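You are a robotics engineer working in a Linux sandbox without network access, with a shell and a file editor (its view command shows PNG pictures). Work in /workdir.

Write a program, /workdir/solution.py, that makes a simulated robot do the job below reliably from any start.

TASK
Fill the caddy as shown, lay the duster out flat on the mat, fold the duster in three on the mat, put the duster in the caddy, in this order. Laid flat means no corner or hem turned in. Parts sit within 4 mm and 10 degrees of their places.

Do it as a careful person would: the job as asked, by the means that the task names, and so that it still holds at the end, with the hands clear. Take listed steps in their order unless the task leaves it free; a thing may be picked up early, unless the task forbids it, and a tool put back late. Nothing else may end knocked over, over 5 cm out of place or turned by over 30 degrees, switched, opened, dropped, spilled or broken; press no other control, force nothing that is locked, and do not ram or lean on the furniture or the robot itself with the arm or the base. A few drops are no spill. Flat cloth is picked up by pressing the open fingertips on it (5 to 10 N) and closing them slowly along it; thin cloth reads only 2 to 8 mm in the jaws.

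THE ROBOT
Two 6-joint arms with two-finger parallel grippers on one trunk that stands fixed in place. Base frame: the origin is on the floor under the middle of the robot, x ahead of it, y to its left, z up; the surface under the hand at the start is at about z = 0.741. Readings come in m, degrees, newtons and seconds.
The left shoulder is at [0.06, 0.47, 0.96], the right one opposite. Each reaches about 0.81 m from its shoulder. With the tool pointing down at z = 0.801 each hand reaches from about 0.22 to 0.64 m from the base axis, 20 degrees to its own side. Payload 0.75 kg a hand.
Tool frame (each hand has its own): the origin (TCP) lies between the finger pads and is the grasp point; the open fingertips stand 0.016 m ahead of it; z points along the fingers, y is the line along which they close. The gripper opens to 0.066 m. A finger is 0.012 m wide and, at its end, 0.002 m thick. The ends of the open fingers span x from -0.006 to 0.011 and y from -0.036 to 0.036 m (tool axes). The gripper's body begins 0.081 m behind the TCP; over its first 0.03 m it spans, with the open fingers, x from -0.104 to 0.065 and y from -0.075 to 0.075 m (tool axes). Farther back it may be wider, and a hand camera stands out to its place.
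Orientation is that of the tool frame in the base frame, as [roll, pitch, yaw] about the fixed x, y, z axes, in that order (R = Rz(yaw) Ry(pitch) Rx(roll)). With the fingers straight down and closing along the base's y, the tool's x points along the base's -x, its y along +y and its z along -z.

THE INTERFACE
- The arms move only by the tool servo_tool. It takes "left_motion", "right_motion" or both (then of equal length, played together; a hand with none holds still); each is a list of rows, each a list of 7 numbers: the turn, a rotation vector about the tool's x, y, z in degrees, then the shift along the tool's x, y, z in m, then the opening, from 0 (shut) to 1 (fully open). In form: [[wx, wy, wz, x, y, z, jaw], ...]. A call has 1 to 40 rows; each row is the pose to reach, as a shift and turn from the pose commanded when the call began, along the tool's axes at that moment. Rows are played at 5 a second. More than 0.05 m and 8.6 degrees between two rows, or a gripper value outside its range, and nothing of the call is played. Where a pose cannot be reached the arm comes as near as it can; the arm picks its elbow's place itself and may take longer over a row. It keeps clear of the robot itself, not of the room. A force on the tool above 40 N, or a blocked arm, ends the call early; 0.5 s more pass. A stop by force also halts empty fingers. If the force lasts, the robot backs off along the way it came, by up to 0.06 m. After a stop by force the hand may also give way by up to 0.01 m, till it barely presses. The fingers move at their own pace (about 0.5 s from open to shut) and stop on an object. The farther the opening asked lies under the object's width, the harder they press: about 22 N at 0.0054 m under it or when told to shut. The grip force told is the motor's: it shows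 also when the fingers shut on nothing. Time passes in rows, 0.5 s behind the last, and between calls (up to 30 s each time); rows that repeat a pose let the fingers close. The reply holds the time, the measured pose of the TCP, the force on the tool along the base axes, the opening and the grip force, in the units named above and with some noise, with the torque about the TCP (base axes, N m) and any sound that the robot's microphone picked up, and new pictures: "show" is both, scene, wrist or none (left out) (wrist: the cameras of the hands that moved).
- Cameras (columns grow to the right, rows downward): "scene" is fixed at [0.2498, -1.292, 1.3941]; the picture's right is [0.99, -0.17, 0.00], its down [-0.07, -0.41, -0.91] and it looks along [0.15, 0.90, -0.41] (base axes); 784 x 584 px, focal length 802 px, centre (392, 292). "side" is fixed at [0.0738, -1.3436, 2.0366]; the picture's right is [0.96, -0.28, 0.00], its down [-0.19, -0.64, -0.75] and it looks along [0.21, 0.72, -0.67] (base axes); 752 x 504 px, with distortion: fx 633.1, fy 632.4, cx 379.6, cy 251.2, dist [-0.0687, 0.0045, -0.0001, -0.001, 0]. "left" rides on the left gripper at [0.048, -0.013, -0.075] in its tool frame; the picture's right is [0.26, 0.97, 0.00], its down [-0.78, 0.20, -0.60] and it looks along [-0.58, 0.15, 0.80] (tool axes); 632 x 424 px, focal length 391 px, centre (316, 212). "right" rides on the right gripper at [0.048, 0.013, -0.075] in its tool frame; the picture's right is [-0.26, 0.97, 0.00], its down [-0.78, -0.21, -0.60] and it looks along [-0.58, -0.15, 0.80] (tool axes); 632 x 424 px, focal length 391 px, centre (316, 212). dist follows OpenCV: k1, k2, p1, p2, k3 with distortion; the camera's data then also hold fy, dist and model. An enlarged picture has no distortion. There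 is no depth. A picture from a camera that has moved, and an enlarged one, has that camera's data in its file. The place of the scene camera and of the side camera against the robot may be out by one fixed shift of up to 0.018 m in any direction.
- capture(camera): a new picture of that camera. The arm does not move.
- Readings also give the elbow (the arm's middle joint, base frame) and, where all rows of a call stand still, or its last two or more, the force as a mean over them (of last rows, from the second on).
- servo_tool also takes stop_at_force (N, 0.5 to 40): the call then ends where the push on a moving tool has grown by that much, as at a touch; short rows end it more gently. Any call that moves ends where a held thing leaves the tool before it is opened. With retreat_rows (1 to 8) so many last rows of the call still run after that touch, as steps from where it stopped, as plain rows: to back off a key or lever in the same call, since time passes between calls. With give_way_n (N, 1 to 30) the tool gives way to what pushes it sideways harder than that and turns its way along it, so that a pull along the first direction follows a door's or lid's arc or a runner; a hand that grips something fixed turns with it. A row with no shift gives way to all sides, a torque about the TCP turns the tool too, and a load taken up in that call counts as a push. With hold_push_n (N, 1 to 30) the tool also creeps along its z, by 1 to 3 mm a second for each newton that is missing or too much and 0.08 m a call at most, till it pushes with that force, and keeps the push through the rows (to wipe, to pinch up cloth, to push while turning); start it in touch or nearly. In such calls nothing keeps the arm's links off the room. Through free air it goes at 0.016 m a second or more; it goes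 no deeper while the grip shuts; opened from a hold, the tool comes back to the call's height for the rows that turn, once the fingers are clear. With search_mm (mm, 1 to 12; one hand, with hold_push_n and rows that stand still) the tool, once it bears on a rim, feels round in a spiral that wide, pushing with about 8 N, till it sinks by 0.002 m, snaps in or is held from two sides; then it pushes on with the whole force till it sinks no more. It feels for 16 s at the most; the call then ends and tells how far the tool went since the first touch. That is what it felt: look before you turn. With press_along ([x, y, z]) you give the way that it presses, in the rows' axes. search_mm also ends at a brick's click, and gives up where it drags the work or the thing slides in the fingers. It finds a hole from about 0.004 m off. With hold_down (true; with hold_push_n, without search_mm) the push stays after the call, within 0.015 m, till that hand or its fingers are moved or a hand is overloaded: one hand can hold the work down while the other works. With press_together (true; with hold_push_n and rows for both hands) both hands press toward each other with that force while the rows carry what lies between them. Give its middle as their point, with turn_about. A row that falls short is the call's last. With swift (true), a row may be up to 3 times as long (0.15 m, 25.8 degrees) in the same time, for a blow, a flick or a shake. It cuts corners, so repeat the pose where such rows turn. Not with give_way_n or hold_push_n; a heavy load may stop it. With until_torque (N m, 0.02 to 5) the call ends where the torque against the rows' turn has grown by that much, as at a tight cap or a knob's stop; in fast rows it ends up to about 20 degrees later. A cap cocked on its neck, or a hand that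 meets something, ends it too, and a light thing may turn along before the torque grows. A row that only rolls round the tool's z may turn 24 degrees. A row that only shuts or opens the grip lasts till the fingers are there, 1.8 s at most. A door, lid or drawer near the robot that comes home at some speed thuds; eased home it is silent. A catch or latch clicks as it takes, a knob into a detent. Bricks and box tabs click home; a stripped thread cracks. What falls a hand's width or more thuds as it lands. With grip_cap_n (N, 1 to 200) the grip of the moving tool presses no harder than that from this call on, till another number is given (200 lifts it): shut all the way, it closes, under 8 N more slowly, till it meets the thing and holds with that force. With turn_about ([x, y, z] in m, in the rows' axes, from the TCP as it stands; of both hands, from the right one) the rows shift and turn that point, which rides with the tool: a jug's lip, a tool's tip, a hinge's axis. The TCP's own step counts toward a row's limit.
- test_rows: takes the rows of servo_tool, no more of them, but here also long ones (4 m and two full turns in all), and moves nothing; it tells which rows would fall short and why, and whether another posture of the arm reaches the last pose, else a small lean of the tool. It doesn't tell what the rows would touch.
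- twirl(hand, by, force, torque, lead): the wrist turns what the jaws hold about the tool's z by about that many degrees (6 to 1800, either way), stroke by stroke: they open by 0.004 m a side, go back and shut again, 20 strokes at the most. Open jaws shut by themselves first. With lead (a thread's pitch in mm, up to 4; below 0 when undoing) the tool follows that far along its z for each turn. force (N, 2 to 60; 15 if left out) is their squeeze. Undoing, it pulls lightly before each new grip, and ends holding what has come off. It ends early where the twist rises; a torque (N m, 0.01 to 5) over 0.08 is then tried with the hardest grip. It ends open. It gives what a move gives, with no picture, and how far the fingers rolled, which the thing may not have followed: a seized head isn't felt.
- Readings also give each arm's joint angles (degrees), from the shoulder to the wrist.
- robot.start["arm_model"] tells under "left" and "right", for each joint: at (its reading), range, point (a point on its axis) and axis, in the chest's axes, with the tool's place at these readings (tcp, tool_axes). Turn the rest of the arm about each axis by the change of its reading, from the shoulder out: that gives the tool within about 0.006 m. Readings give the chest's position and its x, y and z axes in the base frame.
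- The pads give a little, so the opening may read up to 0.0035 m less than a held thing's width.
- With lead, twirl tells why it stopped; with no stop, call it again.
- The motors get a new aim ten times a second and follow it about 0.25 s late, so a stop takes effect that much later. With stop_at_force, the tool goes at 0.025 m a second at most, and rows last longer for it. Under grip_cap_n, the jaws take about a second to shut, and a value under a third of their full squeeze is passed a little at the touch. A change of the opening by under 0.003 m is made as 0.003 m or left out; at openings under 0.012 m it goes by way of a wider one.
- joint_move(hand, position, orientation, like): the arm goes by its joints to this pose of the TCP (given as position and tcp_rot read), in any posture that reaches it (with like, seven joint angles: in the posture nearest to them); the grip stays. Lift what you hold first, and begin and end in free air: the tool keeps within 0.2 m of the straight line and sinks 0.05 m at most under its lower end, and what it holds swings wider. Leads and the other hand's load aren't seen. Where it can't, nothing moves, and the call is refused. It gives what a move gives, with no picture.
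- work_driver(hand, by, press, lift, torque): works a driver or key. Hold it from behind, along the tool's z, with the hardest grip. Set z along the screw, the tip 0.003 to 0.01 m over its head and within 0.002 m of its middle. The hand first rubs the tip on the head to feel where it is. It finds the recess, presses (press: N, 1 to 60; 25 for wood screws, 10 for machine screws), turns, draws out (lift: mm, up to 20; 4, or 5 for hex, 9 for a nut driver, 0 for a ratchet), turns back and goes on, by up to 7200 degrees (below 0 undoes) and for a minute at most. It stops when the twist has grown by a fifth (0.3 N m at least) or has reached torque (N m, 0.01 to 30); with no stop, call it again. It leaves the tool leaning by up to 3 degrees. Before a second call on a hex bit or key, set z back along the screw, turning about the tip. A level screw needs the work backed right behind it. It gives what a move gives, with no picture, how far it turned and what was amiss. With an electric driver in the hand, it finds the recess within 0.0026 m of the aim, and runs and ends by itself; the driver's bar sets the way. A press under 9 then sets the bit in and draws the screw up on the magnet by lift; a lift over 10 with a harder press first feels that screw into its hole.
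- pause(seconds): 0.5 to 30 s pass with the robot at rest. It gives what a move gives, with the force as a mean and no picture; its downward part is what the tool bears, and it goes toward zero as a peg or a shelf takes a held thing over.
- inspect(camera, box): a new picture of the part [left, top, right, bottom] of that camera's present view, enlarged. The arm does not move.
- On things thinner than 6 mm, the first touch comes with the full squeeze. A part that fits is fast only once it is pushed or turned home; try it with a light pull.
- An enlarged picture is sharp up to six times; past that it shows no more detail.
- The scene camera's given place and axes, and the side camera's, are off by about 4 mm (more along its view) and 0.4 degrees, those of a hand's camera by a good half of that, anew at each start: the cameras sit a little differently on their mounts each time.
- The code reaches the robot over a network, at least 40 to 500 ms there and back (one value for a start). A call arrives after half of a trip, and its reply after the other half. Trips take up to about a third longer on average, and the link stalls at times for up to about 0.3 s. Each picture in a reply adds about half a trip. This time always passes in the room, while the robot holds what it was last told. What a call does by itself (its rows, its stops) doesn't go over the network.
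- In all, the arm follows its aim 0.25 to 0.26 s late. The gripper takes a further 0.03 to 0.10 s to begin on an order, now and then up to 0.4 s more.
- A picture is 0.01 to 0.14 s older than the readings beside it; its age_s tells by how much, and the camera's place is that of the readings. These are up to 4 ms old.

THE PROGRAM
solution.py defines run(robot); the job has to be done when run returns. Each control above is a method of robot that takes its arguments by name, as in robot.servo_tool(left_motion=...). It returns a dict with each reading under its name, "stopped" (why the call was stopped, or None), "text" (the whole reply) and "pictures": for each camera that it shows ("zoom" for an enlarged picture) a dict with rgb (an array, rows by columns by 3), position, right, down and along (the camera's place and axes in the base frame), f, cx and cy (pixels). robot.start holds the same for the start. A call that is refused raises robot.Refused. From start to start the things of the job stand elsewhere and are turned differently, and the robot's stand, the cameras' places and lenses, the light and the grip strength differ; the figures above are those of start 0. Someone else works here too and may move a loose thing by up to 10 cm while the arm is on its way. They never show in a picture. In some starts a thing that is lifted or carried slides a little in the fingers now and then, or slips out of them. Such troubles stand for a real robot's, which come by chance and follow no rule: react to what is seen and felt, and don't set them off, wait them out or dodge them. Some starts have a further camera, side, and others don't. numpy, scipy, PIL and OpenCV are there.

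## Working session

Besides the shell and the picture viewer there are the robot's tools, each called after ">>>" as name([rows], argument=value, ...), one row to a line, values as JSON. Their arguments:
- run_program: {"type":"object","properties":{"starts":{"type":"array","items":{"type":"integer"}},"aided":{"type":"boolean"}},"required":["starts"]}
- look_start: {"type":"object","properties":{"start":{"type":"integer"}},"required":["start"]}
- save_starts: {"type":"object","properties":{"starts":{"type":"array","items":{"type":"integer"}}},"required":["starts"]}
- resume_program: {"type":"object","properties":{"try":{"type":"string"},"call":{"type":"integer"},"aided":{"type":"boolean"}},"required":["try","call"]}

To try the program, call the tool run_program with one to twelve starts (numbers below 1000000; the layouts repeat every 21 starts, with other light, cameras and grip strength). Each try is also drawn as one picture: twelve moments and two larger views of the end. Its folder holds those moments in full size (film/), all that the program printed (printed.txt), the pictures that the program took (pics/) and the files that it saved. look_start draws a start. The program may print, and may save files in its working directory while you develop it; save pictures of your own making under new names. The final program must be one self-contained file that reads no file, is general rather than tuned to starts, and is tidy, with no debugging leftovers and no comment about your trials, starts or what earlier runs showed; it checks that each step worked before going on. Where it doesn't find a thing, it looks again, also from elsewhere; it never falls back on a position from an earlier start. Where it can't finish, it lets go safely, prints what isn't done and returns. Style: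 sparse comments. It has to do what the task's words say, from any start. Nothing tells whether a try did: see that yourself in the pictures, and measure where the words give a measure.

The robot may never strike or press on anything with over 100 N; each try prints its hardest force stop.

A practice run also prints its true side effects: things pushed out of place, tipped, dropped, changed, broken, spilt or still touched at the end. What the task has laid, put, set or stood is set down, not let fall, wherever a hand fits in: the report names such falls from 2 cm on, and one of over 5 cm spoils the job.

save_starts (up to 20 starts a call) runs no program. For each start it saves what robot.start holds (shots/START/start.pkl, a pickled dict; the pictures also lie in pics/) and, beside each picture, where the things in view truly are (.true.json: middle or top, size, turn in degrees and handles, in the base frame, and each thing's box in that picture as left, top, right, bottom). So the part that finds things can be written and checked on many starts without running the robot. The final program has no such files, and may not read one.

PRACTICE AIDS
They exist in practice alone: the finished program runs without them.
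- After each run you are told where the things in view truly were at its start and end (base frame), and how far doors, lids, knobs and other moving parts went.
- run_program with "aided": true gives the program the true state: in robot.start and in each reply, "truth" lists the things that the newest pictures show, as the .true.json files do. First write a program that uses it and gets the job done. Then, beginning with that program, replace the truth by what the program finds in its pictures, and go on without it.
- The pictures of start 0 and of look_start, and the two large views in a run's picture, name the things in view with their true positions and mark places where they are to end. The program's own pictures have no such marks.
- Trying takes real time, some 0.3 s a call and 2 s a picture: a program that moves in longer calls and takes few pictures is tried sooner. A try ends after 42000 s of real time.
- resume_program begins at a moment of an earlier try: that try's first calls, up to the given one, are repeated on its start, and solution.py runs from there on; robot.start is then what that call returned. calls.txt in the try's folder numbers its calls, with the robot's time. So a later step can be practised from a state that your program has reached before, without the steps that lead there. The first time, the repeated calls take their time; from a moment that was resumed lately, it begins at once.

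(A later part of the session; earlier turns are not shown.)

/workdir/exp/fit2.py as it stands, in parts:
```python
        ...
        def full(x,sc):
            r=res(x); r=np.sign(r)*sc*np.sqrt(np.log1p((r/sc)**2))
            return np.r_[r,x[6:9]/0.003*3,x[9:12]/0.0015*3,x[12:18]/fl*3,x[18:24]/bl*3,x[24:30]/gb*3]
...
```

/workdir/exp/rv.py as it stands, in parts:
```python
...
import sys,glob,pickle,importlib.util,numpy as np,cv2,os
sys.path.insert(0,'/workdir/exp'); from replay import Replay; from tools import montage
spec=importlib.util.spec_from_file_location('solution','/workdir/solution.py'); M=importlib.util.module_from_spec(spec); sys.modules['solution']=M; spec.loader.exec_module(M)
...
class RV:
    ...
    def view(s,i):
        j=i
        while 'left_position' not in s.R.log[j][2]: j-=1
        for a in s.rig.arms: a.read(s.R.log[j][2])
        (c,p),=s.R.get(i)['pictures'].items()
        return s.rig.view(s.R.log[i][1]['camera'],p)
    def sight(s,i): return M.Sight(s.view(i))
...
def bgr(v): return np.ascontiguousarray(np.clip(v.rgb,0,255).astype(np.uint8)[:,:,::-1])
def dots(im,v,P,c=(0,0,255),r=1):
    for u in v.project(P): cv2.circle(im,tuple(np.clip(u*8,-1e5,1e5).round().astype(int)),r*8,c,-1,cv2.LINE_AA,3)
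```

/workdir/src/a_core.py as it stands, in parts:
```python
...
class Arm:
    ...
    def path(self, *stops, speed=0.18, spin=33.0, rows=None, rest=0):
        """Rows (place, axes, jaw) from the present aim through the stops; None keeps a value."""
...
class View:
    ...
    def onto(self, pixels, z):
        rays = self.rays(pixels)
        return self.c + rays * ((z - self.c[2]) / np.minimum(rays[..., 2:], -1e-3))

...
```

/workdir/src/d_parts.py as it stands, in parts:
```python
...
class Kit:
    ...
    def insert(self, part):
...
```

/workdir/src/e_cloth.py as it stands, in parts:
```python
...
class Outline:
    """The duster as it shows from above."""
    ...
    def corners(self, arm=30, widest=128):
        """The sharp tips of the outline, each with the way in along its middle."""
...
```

View /tmp/a.png

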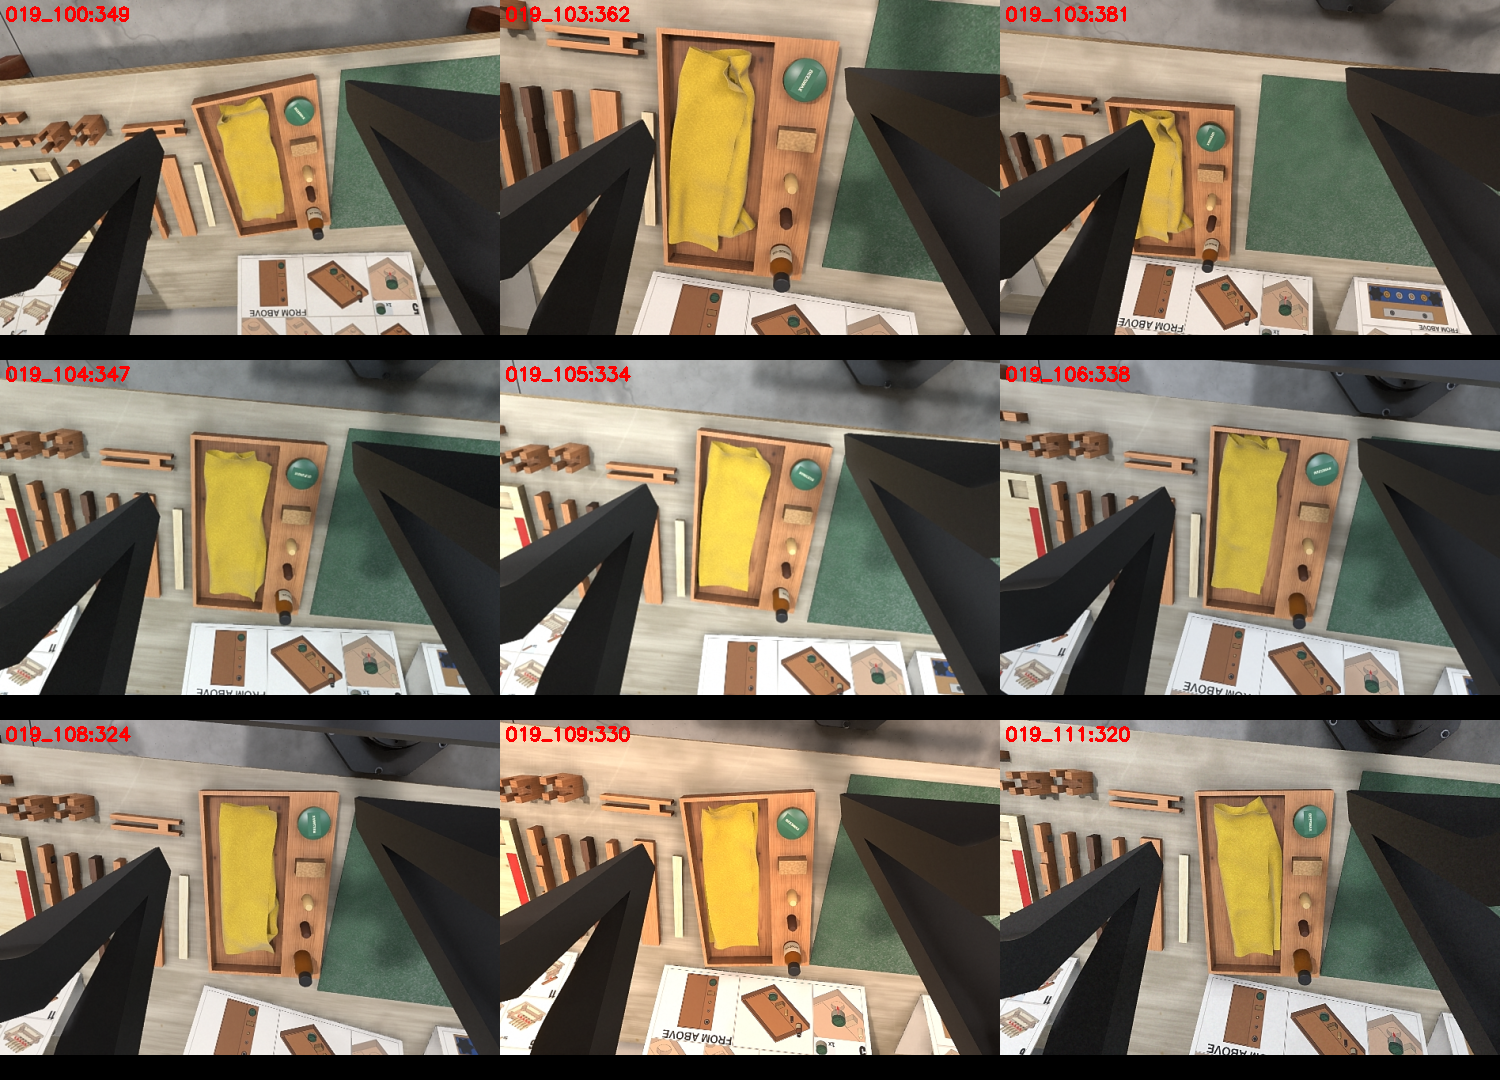

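```bash
cd /workdir && for s in 102 110 100; do echo "== $s"; awk '/checkpoint filled/{f=1} f' runs/019_start$s/notes.txt | grep -v "view " | head -32 | cut -c1-200; done; grep -B5 -A3 "would meet" runs/019_start103/notes.txt | cut -c1-200
```

```text
== 102
[257 t=357] checkpoint filled
[259 t=360] see 0.991 1.0 [0.298 0.2829] [([0.441, 0.143]), ([0.723, 0.136]), ([0.722, 0.41 ]), ([0.44 , 0.411])]
[259 t=360]  duster [[0.444, 0.416, 0.741], [0.444, 0.142, 0.744], [0.724, 0.135, 0.749], [0.725, 0.416, 0.745]] 1.0 0.756
[261 t=363] corner [0.4405 0.1431] 41 [(([0., 0.]), 40)]
[267 t=377] pinch [(0.0018, 25.9)]
[268 t=380] carried [(0.0018, ([-11., 17., 3.]))]
[274 t=388] see 0.988 1.0 [0.291 0.2855] [([0.66 , -0.025]), ([0.571, 0.236]), ([0.306, 0.149])]
[274 t=388]  duster [[0.309, 0.149, 0.744], [0.407, -0.095, 0.76], [0.668, -0.026, 0.744], [0.577, 0.24, 0.742]] 1.0 0.76
[274 t=388] MISHAP the hands would meet
[278 t=391] see 0.983 1.0 [0.293 0.2833] [([0.659, -0.026]), ([0.57 , 0.232]), ([0.306, 0.149])]
[278 t=391]  duster [[0.309, 0.149, 0.744], [0.407, -0.095, 0.76], [0.668, -0.026, 0.744], [0.577, 0.24, 0.742]] 1.0 0.76
[278 t=391] MISHAP the hands would meet
[282 t=395] see 0.984 1.0 [0.2929 0.2832] [([0.66 , -0.025]), ([0.571, 0.232]), ([0.306, 0.149])]
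[282 t=395]  duster [[0.309, 0.149, 0.744], [0.407, -0.095, 0.76], [0.668, -0.026, 0.744], [0.577, 0.24, 0.742]] 1.0 0.76
[282 t=395] MISHAP the hands would meet
[286 t=398] see 0.983 1.0 [0.293 0.283] [([0.66 , -0.026]), ([0.57 , 0.232]), ([0.306, 0.148])]
[286 t=398]  duster [[0.309, 0.149, 0.744], [0.407, -0.095, 0.76], [0.668, -0.026, 0.744], [0.577, 0.24, 0.742]] 1.0 0.76
[286 t=398] MISHAP the hands would meet
[290 t=402] see 0.986 1.0 [0.2928 0.2834] [([0.661, -0.025]), ([0.572, 0.234]), ([0.306, 0.149])]
[290 t=402]  duster [[0.309, 0.149, 0.744], [0.407, -0.095, 0.76], [0.668, -0.026, 0.744], [0.577, 0.24, 0.742]] 1.0 0.76
[290 t=402] MISHAP the hands would meet
[294 t=405] see 0.983 1.0 [0.2928 0.2833] [([0.66 , -0.025]), ([0.571, 0.232]), ([0.306, 0.148])]
[294 t=405]  duster [[0.309, 0.149, 0.744], [0.407, -0.095, 0.76], [0.668, -0.026, 0.744], [0.577, 0.24, 0.742]] 1.0 0.76
[294 t=405] MISHAP the hands would meet
[298 t=409] see 0.983 1.0 [0.2931 0.283 ] [([0.66 , -0.025]), ([0.571, 0.233]), ([0.306, 0.148])]
[298 t=409]  duster [[0.309, 0.149, 0.744], [0.407, -0.095, 0.76], [0.668, -0.026, 0.744], [0.577, 0.24, 0.742]] 1.0 0.76
[298 t=409] MISHAP the hands would meet
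[302 t=412] see 0.981 1.0 [0.2926 0.2831] [([0.66 , -0.025]), ([0.57 , 0.232]), ([0.306, 0.149])]
[302 t=412]  duster [[0.309, 0.149, 0.744], [0.407, -0.095, 0.76], [0.668, -0.026, 0.744], [0.577, 0.24, 0.742]] 1.0 0.76
[302 t=412] MISHAP the hands would meet
[306 t=416] see 0.982 1.0 [0.2925 0.283 ] [([0.66 , -0.025]), ([0.572, 0.231]), ([0.306, 0.148])]
[306 t=416]  duster [[0.309, 0.149, 0.744], [0.407, -0.095, 0.76], [0.668, -0.026, 0.744], [0.577, 0.24, 0.742]] 1.0 0.76
== 110
[260 t=305] checkpoint filled
[262 t=307] see 0.966 1.0 [0.297 0.2829] [([0.371, 0.209]), ([0.642, 0.159]), ([0.688, 0.432]), ([0.4 , 0.463])]
[262 t=307]  duster [[0.41, 0.464, 0.741], [0.379, 0.205, 0.744], [0.656, 0.151, 0.741], [0.681, 0.429, 0.762]] 0.98 0.762
[264 t=310] corner [0.3712 0.2089] 29 [(([-0.001, -0.001]), 31)]
[268 t=318] pinch [(0.0012, 25.2)]
[269 t=321] carried [(0.0012, ([-10., 17., 4.]))]
[275 t=329] see 0.984 1.0 [0.292 0.2852] [([0.405, -0.103]), ([0.635, 0.029]), ([0.492, 0.265]), ([0.252, 0.12 ])]
[275 t=329]  duster [[0.259, 0.118, 0.744], [0.408, -0.102, 0.758], [0.647, 0.025, 0.742], [0.5, 0.264, 0.744]] 1.0 0.758
[277 t=332] corner [0.2522 0.1205] -13 [(([-0.002, 0.001]), -10)]
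[278 t=332] corner [0.405 -0.1029] 82 [(([0.006, -0.002]), 89)]
[285 t=346] STOPPED stopped in row 3 (left hand): the held thing left the tool; the commanded pose is now the measured one
[286 t=346] pinch [(0.0, 19.9), (0.0015, 32.9)]
[289 t=348] corner [0.2506 0.1215] -12 [(([-0.001, -0.006]), -11)]
[293 t=354] pinch [(0.0015, 32.8)]
[294 t=359] carried [(0.0015, ([-23., 14., -8.])), (0.0015, ([-20., -13., -8.]))]
[295 t=363] carried [(0.0015, ([8., -10., -8.])), (0.0015, ([5., 7., -7.]))]
[301 t=371] see 0.984 1.0 [0.2861 0.2858] [([0.538, -0.15 ]), ([0.548, 0.126]), ([0.273, 0.135])]
[301 t=371]  duster [[0.279, 0.134, 0.747], [0.277, -0.13, 0.76], [0.548, -0.155, 0.744], [0.558, 0.124, 0.744]] 1.0 0.76
[301 t=371] checkpoint flat
[301 t=371] MISHAP no corner of the duster shows
[305 t=375] see 0.773 0.66 [0.2859 0.285 ] [([0.539, -0.151]), ([0.547, 0.125]), ([0.272, 0.134])]
[305 t=375]  duster [[0.279, 0.134, 0.747], [0.277, -0.13, 0.76], [0.548, -0.155, 0.744], [0.558, 0.124, 0.744]] 1.0 0.76
[308 t=377] see 0.981 0.97 [0.2869 0.2858] [([0.277, -0.135]), ([0.539, -0.15 ]), ([0.548, 0.126]), ([0.272, 0.135])]
[308 t=377]  duster [[0.279, 0.134, 0.747], [0.277, -0.13, 0.76], [0.548, -0.155, 0.744], [0.558, 0.124, 0.744]] 1.0 0.76
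[311 t=379] see 0.984 1.0 [0.2867 0.2859] [([0.537, -0.15 ]), ([0.548, 0.125]), ([0.272, 0.135])]
[311 t=379]  duster [[0.279, 0.134, 0.747], [0.277, -0.13, 0.76], [0.548, -0.155, 0.744], [0.558, 0.124, 0.744]] 1.0 0.76
[311 t=379] checkpoint flat
[311 t=379] MISHAP no corner of the duster shows
[315 t=383] see 0.777 0.66 [0.2864 0.2847] [([0.54 , -0.151]), ([0.547, 0.125]), ([0.272, 0.134])]
[315 t=383]  duster [[0.279, 0.134, 0.747], [0.277, -0.13, 0.76], [0.548, -0.155, 0.744], [0.558, 0.124, 0.744]] 1.0 0.76
[318 t=385] see 0.982 0.97 [0.2869 0.2864] [([0.278, -0.136]), ([0.538, -0.15 ]), ([0.549, 0.126]), ([0.271, 0.134])]
[318 t=385]  duster [[0.279, 0.134, 0.747], [0.277, -0.13, 0.76], [0.548, -0.155, 0.744], [0.558, 0.124, 0.744]] 1.0 0.76
== 100
[238 t=309] checkpoint filled
[240 t=312] see 0.468 0.88 [0.2184 0.2173] [([0.558, 0.314]), ([0.723, 0.362]), ([0.733, 0.417]), ([0.718, 0.529])]
[240 t=312]  duster [[0.513, 0.531, 0.741], [0.562, 0.31, 0.746], [0.733, 0.361, 0.742], [0.726, 0.53, 0.742]] 0.51 0.786
[242 t=315] corner [0.558 0.314] 62 [(([0. , -0.001]), 63)]
[246 t=321] pinch [(0.001, 28.1)]
[247 t=325] carried [(0.001, ([-10., 18., 4.]))]
[253 t=332] see 0.876 1.0 [0.2771 0.2744] [([0.417, -0.095]), ([0.64, -0.04]), ([0.61 , 0.233]), ([0.345, 0.168])]
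[253 t=332]  duster [[0.348, 0.169, 0.749], [0.416, -0.095, 0.753], [0.647, -0.044, 0.744], [0.614, 0.232, 0.747]] 0.92 0.767
[255 t=337] corner [0.3454 0.1676] -33 [(([-0.001, -0. ]), -27)]
[256 t=337] corner [0.4165 -0.0951] 68 [(([0., -0.]), 68)]
[262 t=352] pinch [(0.0014, 21.9), (0.0014, 26.3)]
[263 t=356] carried [(0.0014, ([-23., 12., -6.])), (0.0014, ([-25., -13., -5.]))]
[264 t=360] carried [(0.0014, ([11., -11., -6.])), (0.0014, ([12., 11., -7.]))]
[270 t=368] see 0.922 1.0 [0.2837 0.2812] [([0.374, -0.122]), ([0.637, -0.135]), ([0.648, 0.138]), ([0.375, 0.135])]
[270 t=368]  duster [[0.377, 0.134, 0.747], [0.372, -0.118, 0.758], [0.642, -0.14, 0.744], [0.653, 0.137, 0.747]] 0.97 0.76
[272 t=372] corner [0.3753 0.1354] -32 [(([-0. , -0.001]), -31)]
[273 t=372] corner [0.3737 -0.1224] 48 []
[273 t=372] MISHAP the duster's corner is not where it was
[277 t=378] see 0.92 1.0 [0.2846 0.2804] [([0.364, -0.106]), ([0.637, -0.134]), ([0.648, 0.138]), ([0.375, 0.135])]
[277 t=378]  duster [[0.377, 0.134, 0.747], [0.372, -0.118, 0.758], [0.642, -0.14, 0.744], [0.653, 0.137, 0.747]] 0.97 0.76
[279 t=382] corner [0.3752 0.1353] -32 [(([-0. , -0.001]), -30)]
[280 t=382] corner [0.3642 -0.1057] 16 []
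[280 t=382] MISHAP the duster's corner is not where it was
[284 t=387] see 0.922 1.0 [0.2849 0.2803] [([0.375, -0.121]), ([0.638, -0.135]), ([0.648, 0.138]), ([0.375, 0.135])]
[284 t=387]  duster [[0.377, 0.134, 0.747], [0.372, -0.118, 0.758], [0.642, -0.14, 0.744], [0.653, 0.137, 0.747]] 0.97 0.76
[286 t=391] corner [0.3753 0.1354] -32 [(([-0. , -0.001]), -30)]
[287 t=391] corner [0.3751 -0.1214] 49 []
[287 t=391] MISHAP the duster's corner is not where it was
[291 t=396] see 0.922 1.0 [0.2857 0.2805] [([0.373, -0.121]), ([0.638, -0.135]), ([0.648, 0.138]), ([0.375, 0.136])]
[291 t=396]  duster [[0.377, 0.134, 0.747], [0.372, -0.118, 0.758], [0.642, -0.14, 0.744], [0.653, 0.137, 0.747]] 0.97 0.76
[293 t=401] corner [0.3754 0.1355] -32 [(([-0.001, -0.001]), -30)]
[294 t=401] corner [0.373 -0.1205] 46 [(([-0.006, 0.01 ]), 18)]
[295 t=440] carried [(0.0014, ([-11., 17., 3.]))]
[298 t=445] view left -14.8
[298 t=445] view right -17.2
[301 t=449] see 0.987 1.0 [0.2859 0.2859] [([0.642, -0.028]), ([0.544, 0.231]), ([0.287, 0.132])]
[301 t=449]  duster [[0.284, 0.132, 0.749], [0.385, -0.106, 0.761], [0.645, -0.031, 0.744], [0.545, 0.232, 0.743]] 1.0 0.761
[301 t=449] MISHAP the hands would meet
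[302 t=451] view left -0.7
[302 t=451] view right 0.4
[305 t=453] see 0.986 1.0 [0.2877 0.2848] [([0.4 , -0.119]), ([0.643, -0.03 ]), ([0.546, 0.23 ]), ([0.288, 0.13 ])]
```

```bash
cd /workdir && cat > exp/t_out.py <<'E'
import sys; sys.path.insert(0,'/workdir/exp')
from rv import *
# t_out.py cx,cy,half run:i,j ...
ims=[]
for a in sys.argv[2:]:
    c=[float(x) for x in sys.argv[1].split(',')]
    run,ii=a.split(':'); r=RV(run); S=[r.sight(int(i)) for i in ii.split(',')]
    if len(S)==1: c=list(M.posture and (S[0].view.onto(np.array([300.,150.]),0.745)[:2]))+[0.09]
    o=M.Outline(S,np.array(c[:2]),(c[2],c[2]))
    for s in S:
        im=bgr(s.view); dots(im,s.view,np.c_[o.rim[::3],np.full(len(o.rim[::3]),0.747)],(255,0,0),1)
        for t,w in o.corners(30 if len(S)>1 else 20): dots(im,s.view,[np.r_[t,0.747],np.r_[t+0.01*w,0.747]],(0,0,255),3)
        cv2.putText(im,a,(5,20),0,0.6,(0,0,255),2); ims.append(im)
while len(ims)%3: ims.append(ims[0]*0)
cv2.imwrite('/tmp/a.png',cv2.resize(np.vstack([np.hstack(ims[k:k+3]) for k in range(0,len(ims),3)]),None,fx=0.85,fy=0.85,interpolation=cv2.INTER_AREA))
E
python exp/t_out.py 0.45,0.03,0.32 019_102:273,274 019_100:273 019_110:300,301 019_110:278 019_100:269,270 019_100:294; grep -n "corner" runs/019_start110/notes.txt | sed -n 6,12p | cut -c1-150
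```

```text
141:[311 t=379] MISHAP no corner of the duster shows
151:[320 t=390] corner [0.2711 0.1342] -43 [(([-0. , 0.002]), -41)]
152:[321 t=390] corner [0.2782 -0.1362] 55 []
153:[321 t=390] MISHAP the duster's corner is not where it was
167:[331 t=399] MISHAP no corner of the duster shows
181:[341 t=407] MISHAP no corner of the duster shows
195:[351 t=416] MISHAP no corner of the duster shows
```

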